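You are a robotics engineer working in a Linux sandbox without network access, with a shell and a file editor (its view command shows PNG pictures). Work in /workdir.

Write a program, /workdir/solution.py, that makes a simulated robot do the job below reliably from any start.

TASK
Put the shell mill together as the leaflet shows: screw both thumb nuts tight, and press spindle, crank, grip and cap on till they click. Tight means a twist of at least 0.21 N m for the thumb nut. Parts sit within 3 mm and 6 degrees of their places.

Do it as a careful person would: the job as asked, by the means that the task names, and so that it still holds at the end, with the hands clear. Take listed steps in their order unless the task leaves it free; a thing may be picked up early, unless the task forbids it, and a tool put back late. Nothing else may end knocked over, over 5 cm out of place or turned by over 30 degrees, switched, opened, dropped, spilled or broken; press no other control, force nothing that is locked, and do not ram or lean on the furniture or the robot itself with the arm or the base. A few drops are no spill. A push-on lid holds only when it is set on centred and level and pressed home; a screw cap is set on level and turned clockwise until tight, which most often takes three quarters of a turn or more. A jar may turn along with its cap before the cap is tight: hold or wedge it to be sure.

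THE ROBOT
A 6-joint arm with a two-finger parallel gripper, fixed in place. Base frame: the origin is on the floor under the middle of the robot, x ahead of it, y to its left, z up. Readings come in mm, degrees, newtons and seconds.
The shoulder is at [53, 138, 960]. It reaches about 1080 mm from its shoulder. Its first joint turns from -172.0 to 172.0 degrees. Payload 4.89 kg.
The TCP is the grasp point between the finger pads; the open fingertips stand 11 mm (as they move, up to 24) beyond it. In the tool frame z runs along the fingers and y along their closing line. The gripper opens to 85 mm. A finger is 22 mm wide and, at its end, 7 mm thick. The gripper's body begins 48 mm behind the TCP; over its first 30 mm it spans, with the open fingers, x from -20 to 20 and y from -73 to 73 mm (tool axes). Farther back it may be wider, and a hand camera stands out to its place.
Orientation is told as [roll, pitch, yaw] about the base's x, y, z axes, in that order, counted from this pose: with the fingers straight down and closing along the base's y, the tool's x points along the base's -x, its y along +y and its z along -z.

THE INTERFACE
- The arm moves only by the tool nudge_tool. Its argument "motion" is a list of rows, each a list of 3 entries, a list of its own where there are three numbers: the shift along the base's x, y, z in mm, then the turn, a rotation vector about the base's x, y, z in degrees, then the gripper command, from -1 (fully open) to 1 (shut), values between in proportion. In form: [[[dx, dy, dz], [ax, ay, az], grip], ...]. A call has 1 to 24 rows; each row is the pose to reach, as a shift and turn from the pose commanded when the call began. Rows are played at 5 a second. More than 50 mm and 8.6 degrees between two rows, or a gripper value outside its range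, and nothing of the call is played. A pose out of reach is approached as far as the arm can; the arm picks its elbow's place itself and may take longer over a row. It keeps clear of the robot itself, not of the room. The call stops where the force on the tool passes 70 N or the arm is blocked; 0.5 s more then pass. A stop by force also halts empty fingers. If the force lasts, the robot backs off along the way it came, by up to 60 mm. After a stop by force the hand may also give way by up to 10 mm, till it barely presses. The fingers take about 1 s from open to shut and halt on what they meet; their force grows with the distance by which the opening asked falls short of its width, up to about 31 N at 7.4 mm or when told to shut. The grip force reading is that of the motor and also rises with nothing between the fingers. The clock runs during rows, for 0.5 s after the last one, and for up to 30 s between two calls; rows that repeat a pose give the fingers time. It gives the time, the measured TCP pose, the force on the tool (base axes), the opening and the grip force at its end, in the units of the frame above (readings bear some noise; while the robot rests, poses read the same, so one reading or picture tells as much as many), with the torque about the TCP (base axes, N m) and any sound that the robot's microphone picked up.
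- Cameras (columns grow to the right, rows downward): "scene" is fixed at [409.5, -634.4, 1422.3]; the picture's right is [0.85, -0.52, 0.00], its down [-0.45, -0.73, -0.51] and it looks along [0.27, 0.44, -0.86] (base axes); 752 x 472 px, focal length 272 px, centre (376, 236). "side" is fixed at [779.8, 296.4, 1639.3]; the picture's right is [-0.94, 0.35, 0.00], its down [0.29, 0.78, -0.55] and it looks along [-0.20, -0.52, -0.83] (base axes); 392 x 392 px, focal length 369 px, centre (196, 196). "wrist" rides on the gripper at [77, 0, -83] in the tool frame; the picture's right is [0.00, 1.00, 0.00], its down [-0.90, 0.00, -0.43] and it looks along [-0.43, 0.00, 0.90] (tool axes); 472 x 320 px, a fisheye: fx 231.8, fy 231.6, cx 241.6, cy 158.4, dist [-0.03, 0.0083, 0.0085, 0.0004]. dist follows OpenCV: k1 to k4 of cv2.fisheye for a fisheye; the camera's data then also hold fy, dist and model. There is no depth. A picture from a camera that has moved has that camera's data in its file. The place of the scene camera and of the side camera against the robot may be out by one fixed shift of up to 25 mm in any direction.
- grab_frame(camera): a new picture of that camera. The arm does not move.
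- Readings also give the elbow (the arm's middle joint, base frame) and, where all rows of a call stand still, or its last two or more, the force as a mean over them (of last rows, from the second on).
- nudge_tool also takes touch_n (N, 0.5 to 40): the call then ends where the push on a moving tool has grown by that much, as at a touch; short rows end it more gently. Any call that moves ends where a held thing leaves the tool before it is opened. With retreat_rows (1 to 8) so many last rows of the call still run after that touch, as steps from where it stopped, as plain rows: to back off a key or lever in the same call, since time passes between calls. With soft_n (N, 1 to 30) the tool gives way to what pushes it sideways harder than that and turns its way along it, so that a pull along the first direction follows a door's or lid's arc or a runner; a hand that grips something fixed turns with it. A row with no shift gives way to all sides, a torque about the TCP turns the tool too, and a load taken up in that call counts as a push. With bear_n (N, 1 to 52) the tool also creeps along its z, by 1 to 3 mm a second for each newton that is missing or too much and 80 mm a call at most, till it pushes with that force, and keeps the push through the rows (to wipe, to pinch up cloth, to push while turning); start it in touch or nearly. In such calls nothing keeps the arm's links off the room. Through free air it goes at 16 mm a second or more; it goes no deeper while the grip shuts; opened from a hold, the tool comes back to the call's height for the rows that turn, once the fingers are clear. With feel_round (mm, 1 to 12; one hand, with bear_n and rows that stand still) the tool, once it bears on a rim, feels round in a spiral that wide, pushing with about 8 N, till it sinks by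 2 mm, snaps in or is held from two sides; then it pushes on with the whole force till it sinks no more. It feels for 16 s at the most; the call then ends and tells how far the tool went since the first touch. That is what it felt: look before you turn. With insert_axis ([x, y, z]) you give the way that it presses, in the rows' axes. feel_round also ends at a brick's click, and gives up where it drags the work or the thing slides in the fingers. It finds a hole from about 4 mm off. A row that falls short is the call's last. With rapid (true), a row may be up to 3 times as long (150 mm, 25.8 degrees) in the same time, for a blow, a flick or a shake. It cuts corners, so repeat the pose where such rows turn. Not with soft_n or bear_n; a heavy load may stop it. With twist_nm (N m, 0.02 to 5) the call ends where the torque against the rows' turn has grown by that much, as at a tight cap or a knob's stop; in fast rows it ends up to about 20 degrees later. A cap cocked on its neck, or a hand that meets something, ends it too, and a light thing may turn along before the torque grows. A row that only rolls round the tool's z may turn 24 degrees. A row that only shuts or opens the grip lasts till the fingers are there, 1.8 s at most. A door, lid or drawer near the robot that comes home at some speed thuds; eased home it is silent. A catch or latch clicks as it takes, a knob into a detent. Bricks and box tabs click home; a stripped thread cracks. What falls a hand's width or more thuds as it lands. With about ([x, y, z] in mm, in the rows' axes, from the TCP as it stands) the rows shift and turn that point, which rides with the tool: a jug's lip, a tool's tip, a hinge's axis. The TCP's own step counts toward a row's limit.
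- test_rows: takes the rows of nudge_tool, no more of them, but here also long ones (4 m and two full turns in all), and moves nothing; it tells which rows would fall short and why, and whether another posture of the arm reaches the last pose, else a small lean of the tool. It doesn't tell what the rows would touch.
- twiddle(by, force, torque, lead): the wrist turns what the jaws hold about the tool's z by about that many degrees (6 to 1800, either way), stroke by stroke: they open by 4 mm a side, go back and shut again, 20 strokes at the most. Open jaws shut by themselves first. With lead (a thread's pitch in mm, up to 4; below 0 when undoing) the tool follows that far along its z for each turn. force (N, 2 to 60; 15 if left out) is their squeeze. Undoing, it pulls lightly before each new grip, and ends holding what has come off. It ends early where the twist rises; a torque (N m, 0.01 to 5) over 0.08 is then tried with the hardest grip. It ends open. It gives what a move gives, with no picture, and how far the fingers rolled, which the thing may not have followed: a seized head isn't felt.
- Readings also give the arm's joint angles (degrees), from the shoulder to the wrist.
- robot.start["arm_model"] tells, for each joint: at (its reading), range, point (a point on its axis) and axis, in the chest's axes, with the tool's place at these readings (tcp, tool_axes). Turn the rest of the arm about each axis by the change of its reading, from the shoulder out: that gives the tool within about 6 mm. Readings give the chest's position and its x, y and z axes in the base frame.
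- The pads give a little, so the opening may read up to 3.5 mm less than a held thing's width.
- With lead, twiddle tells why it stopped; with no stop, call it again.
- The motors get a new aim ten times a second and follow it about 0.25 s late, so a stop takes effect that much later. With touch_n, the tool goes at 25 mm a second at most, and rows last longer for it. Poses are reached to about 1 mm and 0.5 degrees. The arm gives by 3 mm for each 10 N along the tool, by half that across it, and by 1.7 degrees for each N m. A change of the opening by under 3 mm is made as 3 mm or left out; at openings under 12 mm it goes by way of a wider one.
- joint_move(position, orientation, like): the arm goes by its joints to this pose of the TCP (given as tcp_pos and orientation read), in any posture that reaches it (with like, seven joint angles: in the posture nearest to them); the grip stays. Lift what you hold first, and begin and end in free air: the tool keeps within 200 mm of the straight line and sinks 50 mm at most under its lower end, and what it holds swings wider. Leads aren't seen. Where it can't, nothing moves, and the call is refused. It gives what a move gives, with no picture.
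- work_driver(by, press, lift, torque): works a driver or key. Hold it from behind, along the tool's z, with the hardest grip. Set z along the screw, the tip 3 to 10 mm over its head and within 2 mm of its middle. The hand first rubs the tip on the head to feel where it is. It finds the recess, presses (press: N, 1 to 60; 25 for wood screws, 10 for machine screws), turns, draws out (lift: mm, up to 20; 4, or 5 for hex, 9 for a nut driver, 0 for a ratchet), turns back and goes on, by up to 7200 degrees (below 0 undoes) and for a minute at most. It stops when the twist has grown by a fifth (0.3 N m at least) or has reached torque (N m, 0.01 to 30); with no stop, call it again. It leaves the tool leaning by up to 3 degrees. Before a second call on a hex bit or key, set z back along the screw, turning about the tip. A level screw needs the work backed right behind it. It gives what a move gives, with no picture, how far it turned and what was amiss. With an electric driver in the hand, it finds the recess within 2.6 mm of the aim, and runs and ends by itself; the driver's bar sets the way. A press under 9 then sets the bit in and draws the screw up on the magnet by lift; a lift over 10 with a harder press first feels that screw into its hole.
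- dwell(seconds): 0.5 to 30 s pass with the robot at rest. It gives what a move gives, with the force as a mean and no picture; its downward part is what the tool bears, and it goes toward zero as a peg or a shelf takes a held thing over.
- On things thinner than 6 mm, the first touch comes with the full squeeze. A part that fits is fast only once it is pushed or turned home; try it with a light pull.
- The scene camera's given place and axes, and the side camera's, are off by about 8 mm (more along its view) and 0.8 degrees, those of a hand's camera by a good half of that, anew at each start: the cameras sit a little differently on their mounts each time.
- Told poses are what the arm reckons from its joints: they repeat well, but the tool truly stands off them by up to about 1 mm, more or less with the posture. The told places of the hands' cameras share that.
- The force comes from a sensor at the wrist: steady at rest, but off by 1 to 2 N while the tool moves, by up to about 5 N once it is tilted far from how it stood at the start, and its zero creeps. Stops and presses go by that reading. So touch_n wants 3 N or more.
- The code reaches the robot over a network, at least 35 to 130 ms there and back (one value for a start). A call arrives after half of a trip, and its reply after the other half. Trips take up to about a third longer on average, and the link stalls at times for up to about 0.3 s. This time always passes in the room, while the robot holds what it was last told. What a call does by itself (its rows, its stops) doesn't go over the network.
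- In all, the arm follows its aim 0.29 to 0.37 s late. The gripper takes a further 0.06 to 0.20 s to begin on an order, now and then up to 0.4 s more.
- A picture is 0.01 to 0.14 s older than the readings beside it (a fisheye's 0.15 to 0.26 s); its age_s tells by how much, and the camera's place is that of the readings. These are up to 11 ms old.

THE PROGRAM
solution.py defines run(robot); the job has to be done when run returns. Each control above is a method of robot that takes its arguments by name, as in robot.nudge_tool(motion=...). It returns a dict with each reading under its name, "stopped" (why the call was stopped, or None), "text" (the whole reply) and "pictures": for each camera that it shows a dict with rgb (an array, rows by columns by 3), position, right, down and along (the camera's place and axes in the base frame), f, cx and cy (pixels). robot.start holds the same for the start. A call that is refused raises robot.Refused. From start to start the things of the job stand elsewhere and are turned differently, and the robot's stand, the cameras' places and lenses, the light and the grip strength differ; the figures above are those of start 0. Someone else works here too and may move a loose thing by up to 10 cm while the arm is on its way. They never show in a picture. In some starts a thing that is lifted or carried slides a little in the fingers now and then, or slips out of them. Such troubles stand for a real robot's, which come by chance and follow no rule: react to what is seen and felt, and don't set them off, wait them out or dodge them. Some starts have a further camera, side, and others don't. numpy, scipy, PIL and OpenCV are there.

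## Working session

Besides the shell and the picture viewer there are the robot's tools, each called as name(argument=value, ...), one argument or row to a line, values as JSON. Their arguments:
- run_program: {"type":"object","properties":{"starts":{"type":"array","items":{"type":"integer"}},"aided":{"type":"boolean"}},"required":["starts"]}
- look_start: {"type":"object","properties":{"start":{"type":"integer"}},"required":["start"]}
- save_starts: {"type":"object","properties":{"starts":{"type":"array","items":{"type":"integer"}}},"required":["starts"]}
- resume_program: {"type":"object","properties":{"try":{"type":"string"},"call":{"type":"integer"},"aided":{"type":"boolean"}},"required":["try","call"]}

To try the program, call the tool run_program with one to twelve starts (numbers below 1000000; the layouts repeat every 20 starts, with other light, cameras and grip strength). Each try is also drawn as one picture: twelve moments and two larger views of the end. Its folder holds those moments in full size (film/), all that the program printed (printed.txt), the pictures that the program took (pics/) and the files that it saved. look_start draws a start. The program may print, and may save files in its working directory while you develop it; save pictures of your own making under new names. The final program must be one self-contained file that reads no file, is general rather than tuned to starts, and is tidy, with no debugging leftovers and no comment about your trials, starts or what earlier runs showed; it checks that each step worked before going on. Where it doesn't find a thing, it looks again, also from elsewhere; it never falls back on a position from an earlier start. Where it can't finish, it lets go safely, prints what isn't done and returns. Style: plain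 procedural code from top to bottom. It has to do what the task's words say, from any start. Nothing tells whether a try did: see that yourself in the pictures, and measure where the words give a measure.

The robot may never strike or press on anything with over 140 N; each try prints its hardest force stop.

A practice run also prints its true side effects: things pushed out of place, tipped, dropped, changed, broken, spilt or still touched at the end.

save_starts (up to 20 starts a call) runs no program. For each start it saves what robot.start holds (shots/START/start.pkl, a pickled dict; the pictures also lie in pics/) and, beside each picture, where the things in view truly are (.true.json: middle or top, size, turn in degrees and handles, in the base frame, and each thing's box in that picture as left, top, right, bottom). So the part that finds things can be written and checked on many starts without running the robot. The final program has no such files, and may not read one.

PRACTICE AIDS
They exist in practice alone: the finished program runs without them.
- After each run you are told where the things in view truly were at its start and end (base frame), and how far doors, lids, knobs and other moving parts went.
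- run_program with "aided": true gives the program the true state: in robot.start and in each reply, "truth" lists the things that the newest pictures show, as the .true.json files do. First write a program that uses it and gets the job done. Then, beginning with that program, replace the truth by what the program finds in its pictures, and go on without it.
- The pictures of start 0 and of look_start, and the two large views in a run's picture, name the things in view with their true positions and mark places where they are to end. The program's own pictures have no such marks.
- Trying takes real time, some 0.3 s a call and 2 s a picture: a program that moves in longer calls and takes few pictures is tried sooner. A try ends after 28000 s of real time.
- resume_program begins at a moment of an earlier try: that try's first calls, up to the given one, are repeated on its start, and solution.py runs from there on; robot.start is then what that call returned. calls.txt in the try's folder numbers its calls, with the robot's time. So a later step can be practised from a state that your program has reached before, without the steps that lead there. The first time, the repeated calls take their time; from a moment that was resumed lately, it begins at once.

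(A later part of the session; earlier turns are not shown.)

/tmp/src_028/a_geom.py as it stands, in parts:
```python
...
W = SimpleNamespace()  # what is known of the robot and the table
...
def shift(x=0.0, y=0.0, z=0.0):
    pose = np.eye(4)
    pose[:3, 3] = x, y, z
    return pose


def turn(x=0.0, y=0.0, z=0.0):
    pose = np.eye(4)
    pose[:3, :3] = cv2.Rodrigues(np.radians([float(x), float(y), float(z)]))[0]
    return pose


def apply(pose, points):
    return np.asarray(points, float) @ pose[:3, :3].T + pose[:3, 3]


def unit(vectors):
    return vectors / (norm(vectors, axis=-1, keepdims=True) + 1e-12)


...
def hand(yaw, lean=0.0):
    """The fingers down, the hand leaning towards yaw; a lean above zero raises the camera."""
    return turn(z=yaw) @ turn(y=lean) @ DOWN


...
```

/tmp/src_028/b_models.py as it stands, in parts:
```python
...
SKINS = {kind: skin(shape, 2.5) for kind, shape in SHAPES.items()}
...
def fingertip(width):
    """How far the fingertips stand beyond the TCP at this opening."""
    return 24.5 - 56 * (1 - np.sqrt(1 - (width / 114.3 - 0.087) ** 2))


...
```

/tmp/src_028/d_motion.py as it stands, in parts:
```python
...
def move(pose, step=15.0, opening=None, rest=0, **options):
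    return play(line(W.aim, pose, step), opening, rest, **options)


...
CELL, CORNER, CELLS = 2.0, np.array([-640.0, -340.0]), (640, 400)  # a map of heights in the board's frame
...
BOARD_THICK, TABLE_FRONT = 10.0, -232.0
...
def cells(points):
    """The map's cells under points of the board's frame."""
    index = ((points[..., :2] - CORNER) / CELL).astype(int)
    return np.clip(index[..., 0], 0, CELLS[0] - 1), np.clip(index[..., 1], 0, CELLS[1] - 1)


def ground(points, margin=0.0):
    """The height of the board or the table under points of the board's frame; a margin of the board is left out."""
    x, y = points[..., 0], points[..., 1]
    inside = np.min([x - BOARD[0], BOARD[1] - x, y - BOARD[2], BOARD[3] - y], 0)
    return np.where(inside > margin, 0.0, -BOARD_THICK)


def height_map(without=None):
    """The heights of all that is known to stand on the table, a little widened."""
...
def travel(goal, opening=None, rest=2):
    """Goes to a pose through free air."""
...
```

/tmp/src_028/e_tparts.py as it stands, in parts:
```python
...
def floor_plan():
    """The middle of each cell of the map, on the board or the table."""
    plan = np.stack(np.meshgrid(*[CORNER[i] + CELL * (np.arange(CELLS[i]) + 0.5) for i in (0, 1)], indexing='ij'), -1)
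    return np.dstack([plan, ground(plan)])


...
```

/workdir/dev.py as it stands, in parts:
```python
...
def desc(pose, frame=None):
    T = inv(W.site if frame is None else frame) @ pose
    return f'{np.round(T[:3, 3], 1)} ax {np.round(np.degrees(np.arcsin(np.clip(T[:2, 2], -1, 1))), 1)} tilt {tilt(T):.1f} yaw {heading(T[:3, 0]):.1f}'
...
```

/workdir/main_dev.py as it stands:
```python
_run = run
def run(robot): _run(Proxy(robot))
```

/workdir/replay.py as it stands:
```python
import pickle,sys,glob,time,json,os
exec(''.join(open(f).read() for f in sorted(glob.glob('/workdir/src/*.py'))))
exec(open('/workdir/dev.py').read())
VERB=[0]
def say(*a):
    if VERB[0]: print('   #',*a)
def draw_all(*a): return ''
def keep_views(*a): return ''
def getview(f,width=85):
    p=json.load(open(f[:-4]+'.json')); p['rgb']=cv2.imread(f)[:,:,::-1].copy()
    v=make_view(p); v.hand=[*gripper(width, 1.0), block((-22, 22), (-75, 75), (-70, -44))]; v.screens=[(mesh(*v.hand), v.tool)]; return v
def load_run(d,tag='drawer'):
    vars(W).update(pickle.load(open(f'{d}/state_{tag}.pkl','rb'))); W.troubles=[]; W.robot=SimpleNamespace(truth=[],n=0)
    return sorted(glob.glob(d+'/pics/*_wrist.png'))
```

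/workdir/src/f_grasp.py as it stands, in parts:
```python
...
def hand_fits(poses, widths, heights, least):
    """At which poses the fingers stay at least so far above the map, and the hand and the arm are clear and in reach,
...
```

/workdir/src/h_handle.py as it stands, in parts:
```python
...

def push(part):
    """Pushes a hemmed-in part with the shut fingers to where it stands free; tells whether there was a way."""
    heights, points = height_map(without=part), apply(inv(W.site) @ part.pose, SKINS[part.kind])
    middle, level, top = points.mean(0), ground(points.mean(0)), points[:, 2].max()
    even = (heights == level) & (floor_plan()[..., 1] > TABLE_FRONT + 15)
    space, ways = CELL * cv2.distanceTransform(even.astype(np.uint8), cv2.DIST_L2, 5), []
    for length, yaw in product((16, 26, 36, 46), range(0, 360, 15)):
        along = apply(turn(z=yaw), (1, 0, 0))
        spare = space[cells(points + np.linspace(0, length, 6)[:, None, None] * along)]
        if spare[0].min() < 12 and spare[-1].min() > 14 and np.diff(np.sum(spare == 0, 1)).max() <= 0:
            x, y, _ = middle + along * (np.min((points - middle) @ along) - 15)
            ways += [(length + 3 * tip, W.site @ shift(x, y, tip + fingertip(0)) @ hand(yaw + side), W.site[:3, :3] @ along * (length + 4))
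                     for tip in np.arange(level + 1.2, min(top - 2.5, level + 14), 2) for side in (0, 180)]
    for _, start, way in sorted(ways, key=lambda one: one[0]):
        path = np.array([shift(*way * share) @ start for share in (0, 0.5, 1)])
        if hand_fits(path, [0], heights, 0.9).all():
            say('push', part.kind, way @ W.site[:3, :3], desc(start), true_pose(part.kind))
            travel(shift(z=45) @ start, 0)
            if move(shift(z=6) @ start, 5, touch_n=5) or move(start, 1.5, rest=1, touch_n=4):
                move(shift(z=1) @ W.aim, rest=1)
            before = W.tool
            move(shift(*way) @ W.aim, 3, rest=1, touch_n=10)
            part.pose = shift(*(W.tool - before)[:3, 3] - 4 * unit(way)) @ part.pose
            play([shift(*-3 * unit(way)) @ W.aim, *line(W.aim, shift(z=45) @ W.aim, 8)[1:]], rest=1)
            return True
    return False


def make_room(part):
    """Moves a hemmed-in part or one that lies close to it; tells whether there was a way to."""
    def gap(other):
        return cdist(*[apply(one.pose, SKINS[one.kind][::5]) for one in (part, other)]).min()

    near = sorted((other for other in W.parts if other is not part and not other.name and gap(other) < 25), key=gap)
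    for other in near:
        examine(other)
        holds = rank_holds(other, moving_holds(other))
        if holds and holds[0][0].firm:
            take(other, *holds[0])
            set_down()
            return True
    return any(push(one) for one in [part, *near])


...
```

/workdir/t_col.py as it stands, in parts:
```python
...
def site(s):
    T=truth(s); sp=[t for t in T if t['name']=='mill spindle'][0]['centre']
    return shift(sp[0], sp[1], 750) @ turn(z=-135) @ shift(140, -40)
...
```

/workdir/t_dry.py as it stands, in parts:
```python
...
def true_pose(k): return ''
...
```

```bash
cd /workdir; for s in 1 17; do grep -A1 "# pushed\|# TROUBLE" runs/029_start$s/log.txt | grep "#" > /dev/null; grep "# push\|# examine\|TROUBLE\|stopped" runs/029_start$s/log.txt | sed 's/  */ /g; s/ax \[[^]]*\] //g' | cut -c1-170; done
```

```text
 # examine nut [355.5 -20.8 -10.1] tilt 0.0 yaw 2.3 [0.75 0.83] gap -0.1 TRUTH-off [-0.2 0.9 -0. ] tilt 0 
 # push nut [ 21.21 -21.21 0. ] [335.5 -0.8 25.5] tilt 180.0 yaw 135.0 [('nut', [355.3, -19.8, -2.9], 0, 51.0), ('nut', [269.7, -43.3, 7.1], 0, -152.0)]
 # pushed nut True [355.5 -20.8 -10.1] tilt 0.0 yaw 2.3 -> [373.5 -39.3 -10.5] tilt 0.0 yaw 2.3 19
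 # examine nut [373.4 -39. -10.2] tilt 0.0 yaw 2.4 [0.64 0.74] gap -0.2 TRUTH-off [-0.4 0.1 0.1] tilt 0 
 # examine nut [270.5 -43.1 -0.1] tilt 0.0 yaw 4.1 [0.78 0.73] gap -0.1 TRUTH-off [-0.8 -0.2 -0.1] tilt 0 
 # push nut [20. 0. -0.] [242.3 -43.1 25.5] tilt 180.0 yaw -180.0 [('nut', [373.0, -38.9, -2.9], 0, 45.0), ('nut', [269.7, -43.3, 7.1], 0, -152.0)]
 # pushed nut True [270.5 -43.1 -0.1] tilt 0.0 yaw 4.1 -> [285.9 -43.3 -0.4] tilt 0.0 yaw 4.1 14
 # examine nut [286.7 -43. -0. ] tilt 0.0 yaw 21.2 [0.77 0.76] gap -0.0 TRUTH-off [-0.7 0.5 -0.1] tilt 0 
 # examine spacer [354. 9.7 -0.7] tilt 89.9 yaw -91.9 [0.75 0.83] gap -0.6 TRUTH-off [-1.1 0.1 -0.1] tilt 90 
 # push spacer [20. 0. -0.] [338.5 9.1 25.5] tilt 180.0 yaw -180.0 [('spacer', [364.4, 9.2, -0.9], 90, 132.0)]
 # pushed spacer True [354. 9.7 -0.7] tilt 89.9 yaw -91.9 -> [370. 9.8 -1.3] tilt 89.9 yaw -91.9 13
 # examine spacer [392.4 9.1 -0.6] tilt 89.9 yaw 90.7 [0.84 0.76] gap -0.4 TRUTH-off [-0.9 0.1 -0.3] tilt 90 
 # examine hopper [206.9 47.9 -0.1] tilt 0.0 yaw -2.2 [0.87 0.81] gap -0.1 TRUTH-off [-1.6 -0.1 0.3] tilt 0 
 # push hopper [-10. -17.32 0. ] [235.9 98.2 25.5] tilt 180.0 yaw -120.0 [('hopper', [205.3, 47.8, 23.2], 0, 70.0)]
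 # pushed hopper True [206.9 47.9 -0.1] tilt 0.0 yaw -2.2 -> [199. 34.8 0.8] tilt 0.0 yaw -2.2 13
 # examine hopper [198.1 32.9 -0.3] tilt 0.0 yaw 8.3 [0.94 0.83] gap -0.3 TRUTH-off [-0.6 0.1 0.4] tilt 0 
 # examine cap [ -45.2 -116.9 -0. ] tilt 0.0 yaw -5.9 [0.64 0.8 ] gap -0.0 TRUTH-off [-1.1 0.4 -0.3] tilt 0 
 # push cap [20. 0. -0.] [ -70.2 -116.9 33.5] tilt 180.0 yaw -180.0 [('cap', [-46.3, -116.5, 8.2], 0, 74.0)]
 # pushed cap True [ -45.2 -116.9 -0. ] tilt 0.0 yaw -5.9 -> [ -29. -117.4 -0. ] tilt 0.0 yaw -5.9 21
 # examine cap [ -29.4 -115.9 -0. ] tilt 0.0 yaw -2.3 [0.64 0.88] gap -0.0 TRUTH-off [-0.6 0.1 -0.3] tilt 0 
 # examine ring [-302.4 -180.5 -0.1] tilt 0.0 yaw -4.4 [0.75 0.79] gap -0.1 TRUTH-off [-0.5 -0.8 0.1] tilt 0 
 # push ring [ 0. 30. -0.] [-302.4 -218.4 25.5] tilt 180.0 yaw -90.0 [('ring', [-302.8, -181.2, 11.2], 0, -95.0)]
 # pushed ring True [-302.4 -180.5 -0.1] tilt 0.0 yaw -4.4 -> [-302.8 -154.7 -0.2] tilt 0.0 yaw -4.4 13
 # examine ring [-302.1 -154.1 -0. ] tilt 0.0 yaw -1.3 [0.66 0.8 ] gap -0.0 TRUTH-off [-0.8 -0.2 -0.1] tilt 0 
 # examine spring [-125.5 -170.7 0. ] tilt 0.0 yaw -7.4 [0.75 0.76] gap 0.0 TRUTH-off [-0.6 -0.4 0.1] tilt 0 
 # push spring [19.32 5.18 -0. ] [-147.7 -176.6 25.5] tilt 180.0 yaw -165.0 [('spring', [-126.1, -171.1, 6.2], 0, 75.0)]
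 # pushed spring True [-125.5 -170.7 0. ] tilt 0.0 yaw -7.4 -> [-109.6 -166.8 -0.4] tilt 0.0 yaw -7.4 13
 # examine spring [-109.7 -166.1 0. ] tilt 0.0 yaw -21.8 [0.74 0.77] gap 0.0 TRUTH-off [-0.9 -0.7 0.1] tilt 0 
 # examine cone [-177.1 -137.2 -0.1] tilt 0.0 yaw -6.7 [0.72 0.79] gap -0.1 TRUTH-off [-0.6 -0.8 0.1] tilt 0 
 # push cone [20. 0. -0.] [-207.8 -137.2 25.5] tilt 180.0 yaw -180.0 [('cone', [-177.7, -137.9, 14.2], 0, -63.0)]
 # pushed cone True [-177.1 -137.2 -0.1] tilt 0.0 yaw -6.7 -> [-161.2 -138.1 0.1] tilt 0.0 yaw -6.7 13
 # examine cone [-161.4 -136.8 -0. ] tilt 0.0 yaw -9.0 [0.71 0.8 ] gap -0.0 TRUTH-off [-0.8 -1.1 0.1] tilt 0 
 # examine bar [174.8 -65.2 0. ] tilt 0.0 yaw -0.1 [0.8 0.87] gap 0.0 TRUTH-off [-0.5 -0.2 0.1] tilt 0 
 # push bar [17.32 10. -0. ] [ 107.6 -104. 25.5] tilt 180.0 yaw -150.0 [('bar', [174.3, -65.3, 5.1], 0, -135.0)]
 # pushed bar True [174.8 -65.2 0. ] tilt 0.0 yaw -0.1 -> [188.5 -57.5 -0.1] tilt 0.0 yaw -0.1 12
 # examine bar [174.8 -65.1 0. ] tilt 0.0 yaw 179.8 [0.84 0.86] gap 0.0 TRUTH-off [-0.5 -0.3 0.1] tilt 0 
 # examine crank [ 123. -220.6 2.3] tilt 96.6 yaw 49.0 [0.67 0.75] gap -1.0 TRUTH-off [-1.6 -0.1 0.9] tilt 95 
 # pushed crank False [ 123. -220.6 2.3] tilt 96.6 yaw 49.0 -> [ 123. -220.6 2.3] tilt 96.6 yaw 49.0 0
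 # examine grip [ 330.5 -111. 10.7] tilt 79.4 yaw 75.2 [0.91 0.85] gap -0.2 TRUTH-off [-0.7 -1.1 -0.2] tilt 80 
 # push grip [-20. -0. 0.] [356.4 -92. 25.5] tilt 180.0 yaw -0.0 [('grip', [326.4, -92.7, 14.1], 80, 74.0)]
 # pushed grip True [ 330.5 -111. 10.7] tilt 79.4 yaw 75.2 -> [ 314.1 -111.1 10.5] tilt 79.4 yaw 75.2 16
 # examine grip [ 324.3 -113.8 10.3] tilt 80.1 yaw 56.0 [0.94 0.8 ] gap -0.5 TRUTH-off [-0.8 0.8 0.4] tilt 80 
 # examine nut [ 216.4 -192.4 -2.1] tilt 48.2 yaw -109.0 [0.79 0.72] gap 0.9 TRUTH-off [-0. 0.7 -1. ] tilt 49 
 # pushed nut False [ 216.4 -192.4 -2.1] tilt 48.2 yaw -109.0 -> [ 216.4 -192.4 -2.1] tilt 48.2 yaw -109.0 0
 # examine nut [238. 62.7 -0. ] tilt 0.0 yaw -7.4 [0.85 0.74] gap -0.0 TRUTH-off [-0.8 0.4 -0.5] tilt 0 
 # push nut [-20. 0. 0.] [266.1 62.7 25.5] tilt 180.0 yaw -0.0 [('nut', [237.2, 63.1, 6.7], 0, -179.0), ('nut', [216.4, -197.0, 1.7], 49, -64.0)]
 # pushed nut True [238. 62.7 -0. ] tilt 0.0 yaw -7.4 -> [221.3 62.6 -0.1] tilt 0.0 yaw -7.4 16
 # examine nut [221.5 63.2 -0. ] tilt 0.0 yaw -12.6 [0.66 0.69] gap -0.0 TRUTH-off [-0.6 0.7 -0.5] tilt 0 
 # examine spacer [349.8 26.7 -1.3] tilt 88.2 yaw 69.4 [0.82 0.73] gap -1.2 TRUTH-off [-0.6 0.1 -0.3] tilt 90 
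 # push spacer [ 7.76 28.98 0. ] [354.3 -0. 15.5] tilt 180.0 yaw -105.0 [('spacer', [360.8, 26.6, -1.3], 90, -46.0)]
 # pushed spacer True [349.8 26.7 -1.3] tilt 88.2 yaw 69.4 -> [355.8 51.3 -1.5] tilt 88.2 yaw 69.4 13
 # examine spacer [356.5 51.9 -0.6] tilt 89.6 yaw 71.2 [0.64 0.76] gap -0.5 TRUTH-off [-1.1 0.5 -0.7] tilt 90 
 # examine hopper [158. 12.6 27.2] tilt 60.9 yaw 109.6 [0.25 0.39] gap 2.5 TRUTH-off [ -0.6 -78.8 -15.7] tilt 0 
 # examine hopper [154. 8.4 22. ] tilt 62.2 yaw 100.8 [0.2 0.22 0.36] gap -3.1 TRUTH-off [ 4.5 -74.7 -10. ] tilt 0 
 # examine hopper [158.1 8.4 28.3] tilt 58.4 yaw 75.3 [0.2 0.24 0.26 0.27] gap 4.2 TRUTH-off [ -9. -73. -17.7] tilt 0 
 # TROUBLE the hopper is not where it was seen
 # examine ring [ -19.9 -133.4 -0.1] tilt 0.0 yaw -1.1 [0.89 0.74] gap -0.1 TRUTH-off [-1. 1. -0.4] tilt 0 
 # push ring [20. -0. -0.] [ -57.9 -133.4 25.5] tilt 180.0 yaw 180.0 [('ring', [-20.9, -132.5, 10.7], 0, -23.0)]
 # pushed ring True [ -19.9 -133.4 -0.1] tilt 0.0 yaw -1.1 -> [ -4. -133.4 0.2] tilt 0.0 yaw -1.1 13
 # examine ring [ -2.3 -133.2 -0. ] tilt 0.0 yaw -1.6 [0.87 0.72] gap -0.0 TRUTH-off [-0.3 0.7 -0.5] tilt 0 
 # examine cone [ -91.8 -179.1 0. ] tilt 0.0 yaw -5.9 [0.75 0.69] gap 0.0 TRUTH-off [-0.7 0.9 -0.4] tilt 0 
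 # push cone [21.21 21.21 0. ] [-113.5 -200.7 25.5] tilt 180.0 yaw -135.0 [('cone', [-92.5, -178.2, 13.7], 0, -105.0)]
 # pushed cone True [ -91.8 -179.1 0. ] tilt 0.0 yaw -5.9 -> [ -73.2 -160.8 -0.2] tilt 0.0 yaw -5.9 13
 # examine cone [ -73.6 -160. 0. ] tilt 0.0 yaw -5.1 [0.74 0.74] gap 0.0 TRUTH-off [-1.2 0.9 -0.4] tilt 0 
 # examine bar [294.7 17.4 0.1] tilt 0.0 yaw 77.7 [0.83 0.95] gap 0.1 TRUTH-off [-0.4 0.9 -0.4] tilt 0 
 # push bar [-14.14 -14.14 -0. ] [348.7 71.5 25.5] tilt 180.0 yaw -135.0 [('bar', [294.3, 18.4, 4.7], 0, -57.0)]
 # pushed bar True [294.7 17.4 0.1] tilt 0.0 yaw 77.7 -> [283.4 6.3 0.4] tilt 0.0 yaw 77.7 10
 # examine bar [294.8 17.3 0.1] tilt 0.0 yaw -102.2 [0.83 0.89] gap 0.1 TRUTH-off [-0.5 1.1 -0.4] tilt 0 
 # examine grip [357.1 -84. 0.2] tilt 78.5 yaw 31.1 [0.9 0.87] gap -0.6 TRUTH-off [-0.7 0.1 -0.5] tilt 80 
 # push grip [20. -0. -0.] [331.2 -65.1 25.5] tilt 180.0 yaw 180.0 [('grip', [359.7, -64.6, 3.7], 80, -165.0)]
 # pushed grip True [357.1 -84. 0.2] tilt 78.5 yaw 31.1 -> [373.3 -83.7 0.2] tilt 78.5 yaw 31.1 17
 # examine grip [367.4 -87. 0.3] tilt 79.5 yaw 125.6 [0.9 0.86] gap -0.4 TRUTH-off [-0.7 1.2 -0.3] tilt 81 
 # examine spring [-326.2 4.8 0. ] tilt 0.0 yaw -12.5 [0.74 0.8 ] gap 0.0 TRUTH-off [-1.1 1.1 -0.3] tilt 0 
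 # push spring [20. -0. -0.] [-349.2 4.8 25.5] tilt 180.0 yaw 180.0 [('spring', [-327.3, 5.9, 5.8], 0, -167.0)]
 # pushed spring True [-326.2 4.8 0. ] tilt 0.0 yaw -12.5 -> [-309.6 5. 0.5] tilt 0.0 yaw -12.5 13
 # examine spring [-309.7 5.1 0. ] tilt 0.0 yaw 4.4 [0.75 0.79] gap 0.0 TRUTH-off [-0.6 0.7 -0.3] tilt 0 
 # examine cap [-278.2 153.7 -0.4] tilt 86.1 yaw -33.4 [0.82 0.9 ] gap -0.4 TRUTH-off [-0.3 0.9 -0.4] tilt 86 
 # pushed cap False [-278.2 153.7 -0.4] tilt 86.1 yaw -33.4 -> [-278.2 153.7 -0.4] tilt 86.1 yaw -33.4 21
 # examine crank [ 299.9 -189.5 12.6] tilt 95.3 yaw 36.8 [0.68 0.73] gap -0.5 TRUTH-off [-0.4 0.3 0. ] tilt 95 
 # pushed crank False [ 299.9 -189.5 12.6] tilt 95.3 yaw 36.8 -> [ 299.9 -189.5 12.6] tilt 95.3 yaw 36.8 0
```

```bash
cd /workdir && cat > /tmp/p3.py <<'EOF'
s=open('src/h_handle.py').read()
a=s.index('def push(part):'); b=s.index('def make_room')
s=s[:a]+'''def push_ways(part):
    """The ways in which the shut fingers can push a hemmed-in part free, the best first: their first and last pose."""
    heights, points = height_map(without=part), apply(inv(W.site) @ part.pose, SKINS[part.kind])
    middle, level, top = points.mean(0), ground(points.mean(0)), points[:, 2].max()
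    even = (heights == level) & (floor_plan()[..., 1] > TABLE_FRONT + 15)
    space, ways = CELL * cv2.distanceTransform(even.astype(np.uint8), cv2.DIST_L2, 5), []
    for length, yaw in product((16, 26, 36, 46), range(0, 360, 15)):
        frame = shift(*middle[:2]) @ turn(z=yaw)
        spare = space[cells(points + np.linspace(0, length, 6)[:, None, None] * frame[:3, 0])]
        if spare[0].min() < 12 and spare[-1].min() > 14 and np.diff(np.sum(spare == 0, 1)).max() <= 0:
            ahead, aside, _ = apply(inv(frame), points).T
            rear = ahead[np.abs(aside) < 10].min() - 11
            ways += [(length + 3 * tip, [W.site @ frame @ shift(rear + gone, 0, tip + fingertip(0)) @ hand(side) for gone in (-4, length / 2, length)])
                     for tip in np.arange(level + 1.2, min(top - 2.5, level + 14), 2) for side in (0, 180)]
    paths = np.reshape([path for _, path in sorted(ways, key=lambda way: way[0])], (-1, 3, 4, 4))
    for step in range(3):
        paths = paths[hand_fits(paths[:, step], [0], heights, 0.9)] if len(paths) else paths
    return paths[:, ::2]


def push(part, start, end):
    """Pushes a part along the ground."""
    way = (end - start)[:3, 3]
    say('push', part.kind, way @ W.site[:3, :3], desc(start), true_pose(part.kind))
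    travel(shift(z=45) @ start, 0)
    if move(shift(z=6) @ start, 5, touch_n=5) or move(start, 1.5, rest=1, touch_n=4):
        move(shift(z=1) @ W.aim, rest=1)
    move(shift(*way) @ W.aim, 3, rest=1, touch_n=10)
    part.pose = shift(*unit(way) * ((W.tool - start)[:3, 3] @ unit(way) - 4)) @ part.pose
    move(shift(*-4 * unit(way)) @ W.aim)
    move(shift(z=45) @ W.aim, 8, rest=1)


'''+s[b:]
s=s.replace('''    return any(push(one) for one in [part, *near])
''','''    for other in [part, *near]:
        for start, end in push_ways(other):
            push(other, start, end)
            return True
    return False
''')
open('src/h_handle.py','w').write(s)
EOF
python3 /tmp/p3.py; cat > t_x.py <<'EOF'
from replay import *
load_run('runs/028_start1','bar'); W.searches=0
for p in W.parts:
    if not p.name:
        t0=time.time(); w=push_ways(p); print(p.kind,desc(p.pose),len(w),[desc(x) for x in w[0]] if len(w) else '',round(time.time()-t0,1))
EOF
python3 t_x.py; ./build.sh main_dev.py; rm -rf /tmp/src_030; cp -r src /tmp/src_030
```

```text
crank [ 122.3 -221.5    3.6] ax [ 49.3 -39.8] tilt 97.2 yaw 49.1 0  0.1
nut [270.2 -43.7   0. ] ax [ 0. -0.] tilt 0.0 yaw 23.5 0  0.1
nut [355.5 -21.1 -10. ] ax [ 0. -0.] tilt 0.0 yaw -8.6 18 ['[335.6  -1.2  25.5] ax [-0. -0.] tilt 180.0 yaw 135.0', '[356.8 -22.4  25.5] ax [-0. -0.] tilt 180.0 yaw 135.0'] 0.2
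spacer [377.1   8.   -1.1] ax [-86.2   3.8] tilt 90.0 yaw 86.2 32 ['[337.3   1.2  25.5] ax [-0. -0.] tilt 180.0 yaw -165.0', '[366.3   8.9  25.5] ax [-0. -0.] tilt 180.0 yaw -165.0'] 0.3
cap [-158.9  -67.4    0. ] ax [ 0. -0.] tilt 0.0 yaw -0.3 0  0.1
grip [ 330.7 -111.2   10.3] ax [-9.7 74.9] tilt 78.5 yaw 126.7 203 ['[ 358.4 -110.1   25.5] ax [-0. -0.] tilt 180.0 yaw -30.0', '[ 341.  -100.1   25.5] ax [-0. -0.] tilt 180.0 yaw -30.0'] 0.5
```

run_program(
  starts=[1,2,13,19,61,67,54,74,51,63,68,72],
  aided=true,
)

```text
start 1: the program ran to its end; ended at 1576 s after 495 calls; force stops 0; side effects: none; picture: runs/030_start1/film.png
truly, at the start (base frame, mm): mill drawer middle [661.0, -111.0, 772.0], turned -23.0 degrees; coil spring middle [378.0, -187.0, 756.0], turned 75.0 degrees; cone burr middle [438.0, -174.0, 764.0], turned -63.0 degrees; ring burr middle [496.0, -55.0, 761.0], turned -95.0 degrees; red hopper middle [298.0, -576.0, 773.0], turned 70.0 degrees; bridge bar middle [240.0, -474.0, 755.0], turned -135.0 degrees; blue spacer middle [158.0, -661.0, 749.0], turned 132.0 degrees; mill spindle middle [537.0, -325.0, 821.0], turned -135.0 degrees; thumb nut middle [144.0, -634.0, 747.0], turned 51.0 degrees; thumb nut middle [188.0, -557.0, 757.0], turned -152.0 degrees; crank arm middle [156.0, -373.0, 756.0], turned -86.0 degrees; crank grip middle [110.0, -568.0, 764.0], turned 140.0 degrees; spindle cap middle [360.0, -282.0, 758.0], turned 74.0 degrees; mill box middle [410.0, -396.0, 839.0], turned -135.0 degrees; shell mill leaflet middle [607.0, -591.0, 873.0], turned -138.0 degrees; white board middle [375.0, -361.0, 759.0], turned -135.0 degrees
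truly, at the end (base frame, mm): mill drawer middle [394.0, -379.0, 785.0], turned -135.0 degrees; coil spring middle [409.0, -397.0, 833.0], turned 55.0 degrees; cone burr middle [410.0, -396.0, 853.0], turned -68.0 degrees; ring burr middle [411.0, -396.0, 851.0], turned 74.0 degrees; red hopper middle [411.0, -396.0, 877.0], turned 12.0 degrees; bridge bar middle [410.0, -396.0, 905.0], turned -135.0 degrees; blue spacer middle [410.0, -396.0, 922.0], turned 22.0 degrees; mill spindle middle [410.0, -396.0, 886.0], turned -135.0 degrees; thumb nut middle [447.0, -359.0, 917.0], turned 14.0 degrees; thumb nut middle [373.0, -433.0, 917.0], turned -92.0 degrees; crank arm middle [378.0, -428.0, 949.0], turned -135.0 degrees; crank grip middle [345.0, -461.0, 966.0], turned 108.0 degrees; spindle cap middle [410.0, -396.0, 955.0], turned 104.0 degrees; mill box middle [410.0, -396.0, 839.0], turned -135.0 degrees; white board middle [375.0, -361.0, 759.0], turned -135.0 degrees; shell mill leaflet middle [607.0, -591.0, 873.0], turned -138.0 degrees
The mill is put together.

start 2: the program ran to its end; ended at 1309 s after 464 calls; force stops 0; side effects: none; picture: runs/030_start2/film.png
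truly, at the start (base frame, mm): mill drawer middle [699.0, -251.0, 775.0], turned -136.0 degrees; coil spring middle [801.0, -396.0, 746.0], turned -24.0 degrees; cone burr middle [532.0, -253.0, 764.0], turned 67.0 degrees; ring burr middle [441.0, -321.0, 761.0], turned 127.0 degrees; red hopper middle [443.0, -680.0, 773.0], turned 35.0 degrees; bridge bar middle [245.0, -708.0, 755.0], turned 128.0 degrees; blue spacer middle [341.0, -642.0, 762.0], turned -58.0 degrees; mill spindle middle [643.0, -431.0, 821.0], turned -135.0 degrees; thumb nut middle [388.0, -612.0, 757.0], turned 100.0 degrees; thumb nut middle [318.0, -782.0, 757.0], turned -59.0 degrees; crank arm middle [287.0, -494.0, 761.0], turned -100.0 degrees; crank grip middle [178.0, -590.0, 764.0], turned -13.0 degrees; spindle cap middle [842.0, -274.0, 749.0], turned -41.0 degrees
truly, at the end (base frame, mm): mill drawer middle [499.0, -485.0, 785.0], turned -135.0 degrees; coil spring middle [516.0, -501.0, 833.0], turned -150.0 degrees; cone burr middle [516.0, -502.0, 853.0], turned 67.0 degrees; ring burr middle [517.0, -502.0, 851.0], turned 157.0 degrees; red hopper middle [518.0, -501.0, 877.0], turned 33.0 degrees; bridge bar middle [516.0, -503.0, 905.0], turned -135.0 degrees; blue spacer middle [516.0, -502.0, 922.0], turned -23.0 degrees; mill spindle middle [516.0, -502.0, 886.0], turned -135.0 degrees; thumb nut middle [553.0, -465.0, 917.0], turned 96.0 degrees; thumb nut middle [479.0, -539.0, 917.0], turned -16.0 degrees; crank arm middle [484.0, -534.0, 949.0], turned -135.0 degrees; crank grip middle [451.0, -567.0, 966.0], turned 11.0 degrees; spindle cap middle [516.0, -502.0, 955.0], turned -62.0 degrees; mill box middle [516.0, -502.0, 839.0], turned -135.0 degrees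; shell mill leaflet middle [720.0, -672.0, 873.0], turned -138.0 degrees; white board middle [481.0, -467.0, 759.0], turned -135.0 degrees
The mill is put together.

start 13: the program ran to its end; ended at 1430 s after 495 calls; force stops 0; side effects: none; picture: runs/030_start13/film.png
truly, at the start (base frame, mm): mill drawer middle [593.0, -70.0, 775.0], turned -135.0 degrees; coil spring middle [772.0, -123.0, 746.0], turned 129.0 degrees; cone burr middle [443.0, -115.0, 764.0], turned 85.0 degrees; ring burr middle [733.0, -158.0, 761.0], turned -19.0 degrees; red hopper middle [368.0, -528.0, 773.0], turned -43.0 degrees; bridge bar middle [311.0, -403.0, 755.0], turned -135.0 degrees; blue spacer middle [154.0, -503.0, 752.0], turned -49.0 degrees; mill spindle middle [608.0, -255.0, 821.0], turned -135.0 degrees; thumb nut middle [224.0, -494.0, 757.0], turned 105.0 degrees; thumb nut middle [279.0, -603.0, 757.0], turned -53.0 degrees; crank arm middle [231.0, -313.0, 754.0], turned -171.0 degrees; crank grip middle [216.0, -563.0, 754.0], turned -81.0 degrees; spindle cap middle [701.0, -37.0, 749.0], turned -57.0 degrees; mill box middle [481.0, -325.0, 839.0], turned -135.0 degrees; white board middle [445.0, -290.0, 759.0], turned -135.0 degrees; shell mill leaflet middle [692.0, -455.0, 873.0], turned -130.0 degrees
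truly, at the end (base frame, mm): mill drawer middle [463.0, -309.0, 785.0], turned -135.0 degrees; coil spring middle [481.0, -326.0, 833.0], turned 27.0 degrees; cone burr middle [481.0, -326.0, 853.0], turned 67.0 degrees; ring burr middle [482.0, -325.0, 851.0], turned -110.0 degrees; red hopper middle [482.0, -324.0, 877.0], turned -108.0 degrees; bridge bar middle [482.0, -326.0, 905.0], turned 45.0 degrees; blue spacer middle [481.0, -326.0, 922.0], turned 42.0 degrees; mill spindle middle [481.0, -325.0, 886.0], turned -150.0 degrees; thumb nut middle [444.0, -362.0, 917.0], turned 153.0 degrees; thumb nut middle [518.0, -289.0, 917.0], turned -77.0 degrees; crank arm middle [449.0, -358.0, 949.0], turned -134.0 degrees; crank grip middle [417.0, -391.0, 966.0], turned -47.0 degrees; spindle cap middle [481.0, -326.0, 955.0], turned -138.0 degrees; mill box middle [481.0, -325.0, 839.0], turned -135.0 degrees; shell mill leaflet middle [692.0, -455.0, 873.0], turned -130.0 degrees; white board middle [446.0, -290.0, 759.0], turned -135.0 degrees
The mill is put together.

start 19: the program ran to its end; ended at 350 s after 138 calls; force stops 0; side effects: none; picture: runs/030_start19/film.png
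truly, at the start (base frame, mm): mill drawer middle [634.0, -23.0, 775.0], turned -159.0 degrees; coil spring middle [753.0, -291.0, 746.0], turned 127.0 degrees; cone burr middle [721.0, -156.0, 764.0], turned -40.0 degrees; ring burr middle [494.0, -126.0, 761.0], turned -92.0 degrees; red hopper middle [440.0, -521.0, 773.0], turned 55.0 degrees; bridge bar middle [321.0, -420.0, 755.0], turned 115.0 degrees; blue spacer middle [194.0, -431.0, 762.0], turned 2.0 degrees; mill spindle middle [643.0, -290.0, 821.0], turned -135.0 degrees; thumb nut middle [322.0, -617.0, 757.0], turned -180.0 degrees; thumb nut middle [259.0, -462.0, 757.0], turned 171.0 degrees; crank arm middle [364.0, -565.0, 761.0], turned -49.0 degrees; crank grip middle [232.0, -613.0, 754.0], turned -107.0 degrees; spindle cap middle [839.0, -130.0, 749.0], turned 135.0 degrees
truly, at the end (base frame, mm): mill drawer middle [499.0, -344.0, 785.0], turned -135.0 degrees; coil spring middle [753.0, -291.0, 746.0], turned 127.0 degrees; cone burr middle [721.0, -156.0, 764.0], turned -40.0 degrees; ring burr middle [494.0, -126.0, 761.0], turned -92.0 degrees; red hopper middle [440.0, -521.0, 773.0], turned 55.0 degrees; bridge bar middle [321.0, -420.0, 755.0], turned 115.0 degrees; blue spacer middle [194.0, -431.0, 762.0], turned 2.0 degrees; mill spindle middle [606.0, -312.0, 755.0], turned -152.0 degrees; thumb nut middle [322.0, -617.0, 757.0], turned -180.0 degrees; thumb nut middle [259.0, -462.0, 757.0], turned 171.0 degrees; crank arm middle [364.0, -565.0, 761.0], turned -49.0 degrees; crank grip middle [232.0, -613.0, 754.0], turned -107.0 degrees; spindle cap middle [839.0, -130.0, 749.0], turned 135.0 degrees; mill box middle [516.0, -361.0, 839.0], turned -135.0 degrees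; white board middle [481.0, -325.0, 759.0], turned -135.0 degrees; shell mill leaflet middle [692.0, -585.0, 873.0], turned -135.0 degrees
Gave up: the fingers have no room at the spindle. Not done: spindle, spring, cone, ring, hopper, bar, left nut, right nut, spacer, crank, grip, cap.

start 61: the program ran to its end; ended at 1416 s after 496 calls; force stops 0; side effects: none; picture: runs/030_start61/film.png
truly, at the start (base frame, mm): mill drawer middle [661.0, -111.0, 772.0], turned -23.0 degrees; coil spring middle [378.0, -187.0, 756.0], turned 75.0 degrees; cone burr middle [438.0, -174.0, 764.0], turned -63.0 degrees; ring burr middle [496.0, -55.0, 761.0], turned -95.0 degrees; red hopper middle [298.0, -576.0, 773.0], turned 70.0 degrees; bridge bar middle [240.0, -474.0, 755.0], turned -135.0 degrees; blue spacer middle [158.0, -661.0, 749.0], turned 132.0 degrees; mill spindle middle [537.0, -325.0, 821.0], turned -135.0 degrees; thumb nut middle [144.0, -634.0, 747.0], turned 51.0 degrees; thumb nut middle [188.0, -557.0, 757.0], turned -152.0 degrees; crank arm middle [156.0, -373.0, 756.0], turned -86.0 degrees; crank grip middle [110.0, -568.0, 764.0], turned 140.0 degrees; spindle cap middle [360.0, -282.0, 758.0], turned 74.0 degrees; mill box middle [410.0, -396.0, 839.0], turned -135.0 degrees; white board middle [375.0, -361.0, 759.0], turned -135.0 degrees
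truly, at the end (base frame, mm): mill drawer middle [394.0, -378.0, 785.0], turned -135.0 degrees; coil spring middle [410.0, -396.0, 833.0], turned 71.0 degrees; cone burr middle [410.0, -396.0, 853.0], turned -69.0 degrees; ring burr middle [411.0, -396.0, 851.0], turned 65.0 degrees; red hopper middle [411.0, -396.0, 877.0], turned 13.0 degrees; bridge bar middle [410.0, -396.0, 905.0], turned 45.0 degrees; blue spacer middle [410.0, -396.0, 922.0], turned 37.0 degrees; mill spindle middle [410.0, -396.0, 886.0], turned -135.0 degrees; thumb nut middle [373.0, -433.0, 917.0], turned 143.0 degrees; thumb nut middle [447.0, -359.0, 917.0], turned -156.0 degrees; crank arm middle [378.0, -428.0, 949.0], turned -135.0 degrees; crank grip middle [345.0, -461.0, 966.0], turned 103.0 degrees; spindle cap middle [410.0, -396.0, 955.0], turned 103.0 degrees; mill box middle [410.0, -396.0, 839.0], turned -135.0 degrees; white board middle [375.0, -361.0, 759.0], turned -135.0 degrees; shell mill leaflet middle [607.0, -591.0, 873.0], turned -138.0 degrees
The mill is put together.

start 67: the program ran to its end; ended at 1336 s after 493 calls; force stops 0; side effects: none; picture: runs/030_start67/film.png
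truly, at the start (base frame, mm): mill drawer middle [671.0, -39.0, 775.0], turned -19.0 degrees; coil spring middle [794.0, -207.0, 756.0], turned -147.0 degrees; cone burr middle [756.0, -173.0, 764.0], turned -56.0 degrees; ring burr middle [513.0, -131.0, 761.0], turned 132.0 degrees; red hopper middle [424.0, -488.0, 773.0], turned -135.0 degrees; bridge bar middle [321.0, -658.0, 751.0], turned -40.0 degrees; blue spacer middle [242.0, -479.0, 762.0], turned -115.0 degrees; mill spindle middle [643.0, -290.0, 821.0], turned -135.0 degrees; thumb nut middle [368.0, -574.0, 757.0], turned -5.0 degrees; thumb nut middle [344.0, -519.0, 757.0], turned 117.0 degrees; crank arm middle [310.0, -405.0, 761.0], turned 30.0 degrees; crank grip middle [146.0, -455.0, 760.0], turned 99.0 degrees; spindle cap middle [727.0, -205.0, 758.0], turned 40.0 degrees; mill box middle [516.0, -361.0, 839.0], turned -135.0 degrees; white board middle [481.0, -325.0, 759.0], turned -135.0 degrees
truly, at the end (base frame, mm): mill drawer middle [500.0, -343.0, 785.0], turned -135.0 degrees; coil spring middle [517.0, -361.0, 833.0], turned 90.0 degrees; cone burr middle [516.0, -360.0, 853.0], turned -58.0 degrees; ring burr middle [517.0, -361.0, 851.0], turned 123.0 degrees; red hopper middle [517.0, -361.0, 877.0], turned 152.0 degrees; bridge bar middle [516.0, -361.0, 905.0], turned 45.0 degrees; blue spacer middle [517.0, -361.0, 922.0], turned -57.0 degrees; mill spindle middle [516.0, -361.0, 886.0], turned -134.0 degrees; thumb nut middle [480.0, -398.0, 917.0], turned 40.0 degrees; thumb nut middle [553.0, -324.0, 917.0], turned 78.0 degrees; crank arm middle [484.0, -393.0, 949.0], turned -135.0 degrees; crank grip middle [451.0, -426.0, 966.0], turned 114.0 degrees;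 spindle cap middle [516.0, -361.0, 955.0], turned 24.0 degrees; mill box middle [516.0, -361.0, 839.0], turned -135.0 degrees; white board middle [481.0, -325.0, 759.0], turned -135.0 degrees; shell mill leaflet middle [776.0, -471.0, 873.0], turned -130.0 degrees
The mill is put together.

start 54: the program ran to its end; ended at 1343 s after 465 calls; force stops 0; side effects: none; picture: runs/030_start54/film.png
truly, at the start (base frame, mm): mill drawer middle [798.0, 12.0, 773.0], turned -110.0 degrees; coil spring middle [696.0, -441.0, 746.0], turned 179.0 degrees; cone burr middle [598.0, -93.0, 764.0], turned -19.0 degrees; ring burr middle [896.0, -59.0, 751.0], turned 139.0 degrees; red hopper middle [534.0, -508.0, 773.0], turned 20.0 degrees; bridge bar middle [452.0, -403.0, 755.0], turned -135.0 degrees; blue spacer middle [309.0, -424.0, 762.0], turned 55.0 degrees; mill spindle middle [749.0, -255.0, 821.0], turned -135.0 degrees; thumb nut middle [390.0, -496.0, 757.0], turned 12.0 degrees; thumb nut middle [331.0, -525.0, 752.0], turned -52.0 degrees; crank arm middle [361.0, -359.0, 759.0], turned -33.0 degrees; crank grip middle [352.0, -635.0, 754.0], turned 132.0 degrees; spindle cap middle [635.0, -55.0, 758.0], turned -151.0 degrees; mill box middle [622.0, -325.0, 839.0], turned -135.0 degrees; white board middle [587.0, -290.0, 759.0], turned -135.0 degrees
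truly, at the end (base frame, mm): mill drawer middle [606.0, -308.0, 785.0], turned -135.0 degrees; coil spring middle [622.0, -325.0, 833.0], turned -107.0 degrees; cone burr middle [622.0, -325.0, 853.0], turned -41.0 degrees; ring burr middle [622.0, -325.0, 851.0], turned -101.0 degrees; red hopper middle [623.0, -325.0, 877.0], turned -35.0 degrees; bridge bar middle [623.0, -325.0, 905.0], turned -135.0 degrees; blue spacer middle [622.0, -325.0, 922.0], turned 89.0 degrees; mill spindle middle [622.0, -325.0, 886.0], turned -150.0 degrees; thumb nut middle [659.0, -289.0, 917.0], turned -20.0 degrees; thumb nut middle [585.0, -362.0, 917.0], turned 45.0 degrees; crank arm middle [590.0, -358.0, 949.0], turned -135.0 degrees; crank grip middle [557.0, -390.0, 966.0], turned 20.0 degrees; spindle cap middle [622.0, -325.0, 955.0], turned 177.0 degrees; mill box middle [622.0, -325.0, 839.0], turned -135.0 degrees; white board middle [587.0, -290.0, 759.0], turned -135.0 degrees; shell mill leaflet middle [855.0, -513.0, 873.0], turned -125.0 degrees
The mill is put together.

start 74: the program ran to its end; ended at 1372 s after 476 calls; force stops 0; side effects: none; picture: runs/030_start74/film.png
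truly, at the start (base frame, mm): mill drawer middle [798.0, 12.0, 773.0], turned -110.0 degrees; coil spring middle [696.0, -441.0, 746.0], turned 179.0 degrees; cone burr middle [598.0, -93.0, 764.0], turned -19.0 degrees; ring burr middle [896.0, -59.0, 751.0], turned 139.0 degrees; red hopper middle [535.0, -508.0, 773.0], turned 20.0 degrees; bridge bar middle [453.0, -403.0, 755.0], turned -135.0 degrees; blue spacer middle [309.0, -424.0, 762.0], turned 56.0 degrees; mill spindle middle [750.0, -255.0, 821.0], turned -135.0 degrees; thumb nut middle [390.0, -496.0, 757.0], turned 12.0 degrees; thumb nut middle [331.0, -525.0, 752.0], turned -52.0 degrees; crank arm middle [361.0, -359.0, 759.0], turned -33.0 degrees; crank grip middle [352.0, -635.0, 754.0], turned 132.0 degrees; spindle cap middle [635.0, -55.0, 758.0], turned -151.0 degrees
truly, at the end (base frame, mm): mill drawer middle [607.0, -308.0, 785.0], turned -135.0 degrees; coil spring middle [623.0, -325.0, 833.0], turned -133.0 degrees; cone burr middle [623.0, -325.0, 853.0], turned -40.0 degrees; ring burr middle [623.0, -325.0, 851.0], turned -101.0 degrees; red hopper middle [623.0, -324.0, 877.0], turned -28.0 degrees; bridge bar middle [623.0, -325.0, 905.0], turned 45.0 degrees; blue spacer middle [623.0, -325.0, 922.0], turned 78.0 degrees; mill spindle middle [623.0, -325.0, 886.0], turned -151.0 degrees; thumb nut middle [659.0, -289.0, 917.0], turned -19.0 degrees; thumb nut middle [586.0, -362.0, 917.0], turned 33.0 degrees; crank arm middle [590.0, -357.0, 949.0], turned -136.0 degrees; crank grip middle [557.0, -390.0, 966.0], turned 31.0 degrees; spindle cap middle [623.0, -326.0, 955.0], turned 175.0 degrees; mill box middle [623.0, -325.0, 839.0], turned -135.0 degrees; white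 board middle [587.0, -290.0, 759.0], turned -135.0 degrees; shell mill leaflet middle [855.0, -513.0, 873.0], turned -125.0 degrees
The mill is put together.

start 51: the program ran to its end; ended at 1339 s after 449 calls; force stops 0; side effects: none; picture: runs/030_start51/film.png
truly, at the start (base frame, mm): mill drawer middle [596.0, -10.0, 774.0], turned -68.0 degrees; coil spring middle [450.0, -120.0, 756.0], turned -174.0 degrees; cone burr middle [376.0, -199.0, 764.0], turned 142.0 degrees; ring burr middle [680.0, -194.0, 761.0], turned -42.0 degrees; red hopper middle [306.0, -525.0, 773.0], turned 47.0 degrees; bridge bar middle [276.0, -438.0, 755.0], turned -135.0 degrees; blue spacer middle [196.0, -364.0, 762.0], turned -60.0 degrees; mill spindle middle [573.0, -290.0, 821.0], turned -135.0 degrees; thumb nut middle [163.0, -536.0, 757.0], turned -45.0 degrees; thumb nut middle [241.0, -564.0, 757.0], turned -123.0 degrees; crank arm middle [237.0, -379.0, 765.0], turned -135.0 degrees; crank grip middle [84.0, -467.0, 764.0], turned 49.0 degrees; spindle cap middle [742.0, -144.0, 749.0], turned 2.0 degrees; mill box middle [445.0, -361.0, 839.0], turned -135.0 degrees; white board middle [410.0, -325.0, 759.0], turned -135.0 degrees
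truly, at the end (base frame, mm): mill drawer middle [429.0, -343.0, 785.0], turned -135.0 degrees; coil spring middle [446.0, -360.0, 833.0], turned 167.0 degrees; cone burr middle [446.0, -360.0, 853.0], turned 157.0 degrees; ring burr middle [446.0, -361.0, 851.0], turned -25.0 degrees; red hopper middle [446.0, -362.0, 877.0], turned -12.0 degrees; bridge bar middle [446.0, -361.0, 905.0], turned 45.0 degrees; blue spacer middle [446.0, -360.0, 922.0], turned -11.0 degrees; mill spindle middle [446.0, -361.0, 886.0], turned -134.0 degrees; thumb nut middle [482.0, -324.0, 917.0], turned -65.0 degrees; thumb nut middle [409.0, -397.0, 917.0], turned -68.0 degrees; crank arm middle [413.0, -393.0, 949.0], turned -135.0 degrees; crank grip middle [381.0, -426.0, 966.0], turned 112.0 degrees; spindle cap middle [446.0, -361.0, 955.0], turned -84.0 degrees; mill box middle [446.0, -361.0, 839.0], turned -135.0 degrees; white board middle [410.0, -325.0, 759.0], turned -135.0 degrees; shell mill leaflet middle [615.0, -611.0, 873.0], turned -128.0 degrees
The mill is put together.

start 63: the program ran to its end; ended at 1600 s after 552 calls; force stops 0; side effects: none; picture: runs/030_start63/film.png
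truly, at the start (base frame, mm): mill drawer middle [685.0, -13.0, 772.0], turned -143.0 degrees; coil spring middle [334.0, -187.0, 746.0], turned -45.0 degrees; cone burr middle [799.0, -157.0, 754.0], turned 163.0 degrees; ring burr middle [675.0, -187.0, 761.0], turned -135.0 degrees; red hopper middle [335.0, -488.0, 773.0], turned 35.0 degrees; bridge bar middle [311.0, -403.0, 755.0], turned -135.0 degrees; blue spacer middle [156.0, -530.0, 749.0], turned 132.0 degrees; mill spindle middle [608.0, -255.0, 821.0], turned -135.0 degrees; thumb nut middle [210.0, -555.0, 747.0], turned 62.0 degrees; thumb nut middle [233.0, -295.0, 753.0], turned -124.0 degrees; crank arm middle [235.0, -389.0, 761.0], turned -139.0 degrees; crank grip middle [155.0, -432.0, 764.0], turned -39.0 degrees; spindle cap middle [462.0, -180.0, 758.0], turned -50.0 degrees
truly, at the end (base frame, mm): mill drawer middle [464.0, -308.0, 785.0], turned -135.0 degrees; coil spring middle [480.0, -326.0, 833.0], turned -59.0 degrees; cone burr middle [481.0, -325.0, 853.0], turned 134.0 degrees; ring burr middle [481.0, -325.0, 851.0], turned -127.0 degrees; red hopper middle [482.0, -325.0, 877.0], turned -29.0 degrees; bridge bar middle [482.0, -326.0, 905.0], turned -135.0 degrees; blue spacer middle [481.0, -325.0, 922.0], turned -26.0 degrees; mill spindle middle [481.0, -325.0, 886.0], turned -135.0 degrees; thumb nut middle [518.0, -289.0, 917.0], turned -62.0 degrees; thumb nut middle [444.0, -362.0, 917.0], turned -94.0 degrees; crank arm middle [449.0, -358.0, 949.0], turned -135.0 degrees; crank grip middle [416.0, -391.0, 966.0], turned -80.0 degrees; spindle cap middle [481.0, -325.0, 955.0], turned -53.0 degrees; mill box middle [481.0, -325.0, 839.0], turned -135.0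 degrees; white board middle [446.0, -290.0, 759.0], turned -135.0 degrees; shell mill leaflet middle [683.0, -510.0, 873.0], turned -142.0 degrees
The mill is put together.

start 68: the program ran to its end; ended at 1387 s after 512 calls; force stops 0; side effects: none; picture: runs/030_start68/film.png
truly, at the start (base frame, mm): mill drawer middle [617.0, -88.0, 775.0], turned 57.0 degrees; coil spring middle [719.0, -331.0, 746.0], turned 46.0 degrees; cone burr middle [824.0, -229.0, 754.0], turned 3.0 degrees; ring burr middle [423.0, -257.0, 761.0], turned 152.0 degrees; red hopper middle [365.0, -600.0, 773.0], turned 134.0 degrees; bridge bar middle [338.0, -477.0, 755.0], turned 45.0 degrees; blue spacer middle [271.0, -689.0, 752.0], turned 67.0 degrees; mill spindle middle [608.0, -325.0, 821.0], turned -135.0 degrees; thumb nut middle [281.0, -445.0, 757.0], turned 61.0 degrees; thumb nut middle [224.0, -562.0, 757.0], turned -158.0 degrees; crank arm middle [193.0, -396.0, 756.0], turned -104.0 degrees; crank grip middle [287.0, -631.0, 764.0], turned -70.0 degrees; spindle cap middle [780.0, -151.0, 749.0], turned -70.0 degrees; mill box middle [481.0, -396.0, 839.0], turned -135.0 degrees; white board middle [445.0, -361.0, 759.0], turned -135.0 degrees
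truly, at the end (base frame, mm): mill drawer middle [464.0, -379.0, 785.0], turned -135.0 degrees; cone burr middle [481.0, -397.0, 853.0], turned 68.0 degrees; ring burr middle [481.0, -396.0, 851.0], turned 148.0 degrees; red hopper middle [481.0, -395.0, 877.0], turned 88.0 degrees; bridge bar middle [481.0, -396.0, 905.0], turned 45.0 degrees; blue spacer middle [481.0, -396.0, 922.0], turned 153.0 degrees; mill spindle middle [481.0, -396.0, 886.0], turned -136.0 degrees; thumb nut middle [444.0, -433.0, 917.0], turned 112.0 degrees; thumb nut middle [518.0, -359.0, 917.0], turned -172.0 degrees; crank arm middle [449.0, -428.0, 949.0], turned -135.0 degrees; crank grip middle [416.0, -461.0, 966.0], turned -74.0 degrees; spindle cap middle [481.0, -396.0, 955.0], turned -86.0 degrees; mill box middle [481.0, -396.0, 839.0], turned -135.0 degrees; white board middle [446.0, -361.0, 759.0], turned -135.0 degrees; shell mill leaflet middle [645.0, -649.0, 873.0], turned -144.0 degrees
The mill is put together.

start 72: the program ran to its end; ended at 1341 s after 452 calls; force stops 0; side effects: none; picture: runs/030_start72/film.png
truly, at the start (base frame, mm): mill drawer middle [646.0, -21.0, 775.0], turned -37.0 degrees; coil spring middle [749.0, -168.0, 756.0], turned 151.0 degrees; cone burr middle [819.0, -113.0, 754.0], turned 76.0 degrees; ring burr middle [681.0, -139.0, 761.0], turned 4.0 degrees; red hopper middle [453.0, -502.0, 773.0], turned -153.0 degrees; bridge bar middle [329.0, -651.0, 755.0], turned 176.0 degrees; blue spacer middle [390.0, -581.0, 762.0], turned -127.0 degrees; mill spindle middle [643.0, -290.0, 821.0], turned -135.0 degrees; thumb nut middle [251.0, -374.0, 757.0], turned 150.0 degrees; thumb nut middle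 [248.0, -540.0, 757.0], turned -102.0 degrees; crank arm middle [307.0, -379.0, 765.0], turned -135.0 degrees; crank grip middle [333.0, -530.0, 764.0], turned -67.0 degrees; spindle cap middle [802.0, -246.0, 749.0], turned 163.0 degrees
truly, at the end (base frame, mm): mill drawer middle [499.0, -344.0, 785.0], turned -135.0 degrees; coil spring middle [515.0, -361.0, 833.0], turned 125.0 degrees; cone burr middle [516.0, -360.0, 853.0], turned 127.0 degrees; ring burr middle [517.0, -361.0, 851.0], turned 11.0 degrees; red hopper middle [516.0, -361.0, 877.0], turned 135.0 degrees; bridge bar middle [516.0, -362.0, 905.0], turned 45.0 degrees; blue spacer middle [516.0, -360.0, 922.0], turned -102.0 degrees; mill spindle middle [516.0, -361.0, 886.0], turned -135.0 degrees; thumb nut middle [479.0, -397.0, 917.0], turned -161.0 degrees; thumb nut middle [553.0, -324.0, 917.0], turned -150.0 degrees; crank arm middle [484.0, -393.0, 949.0], turned -135.0 degrees; crank grip middle [451.0, -426.0, 966.0], turned -70.0 degrees; spindle cap middle [516.0, -361.0, 955.0], turned 143.0 degrees; mill box middle [516.0, -361.0, 839.0], turned -135.0 degrees; white board middle [481.0, -325.0, 759.0], turned -135.0 degrees; shell mill leaflet middle [770.0, -523.0, 873.0], turned -127.0 degrees
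The mill is put together.
```

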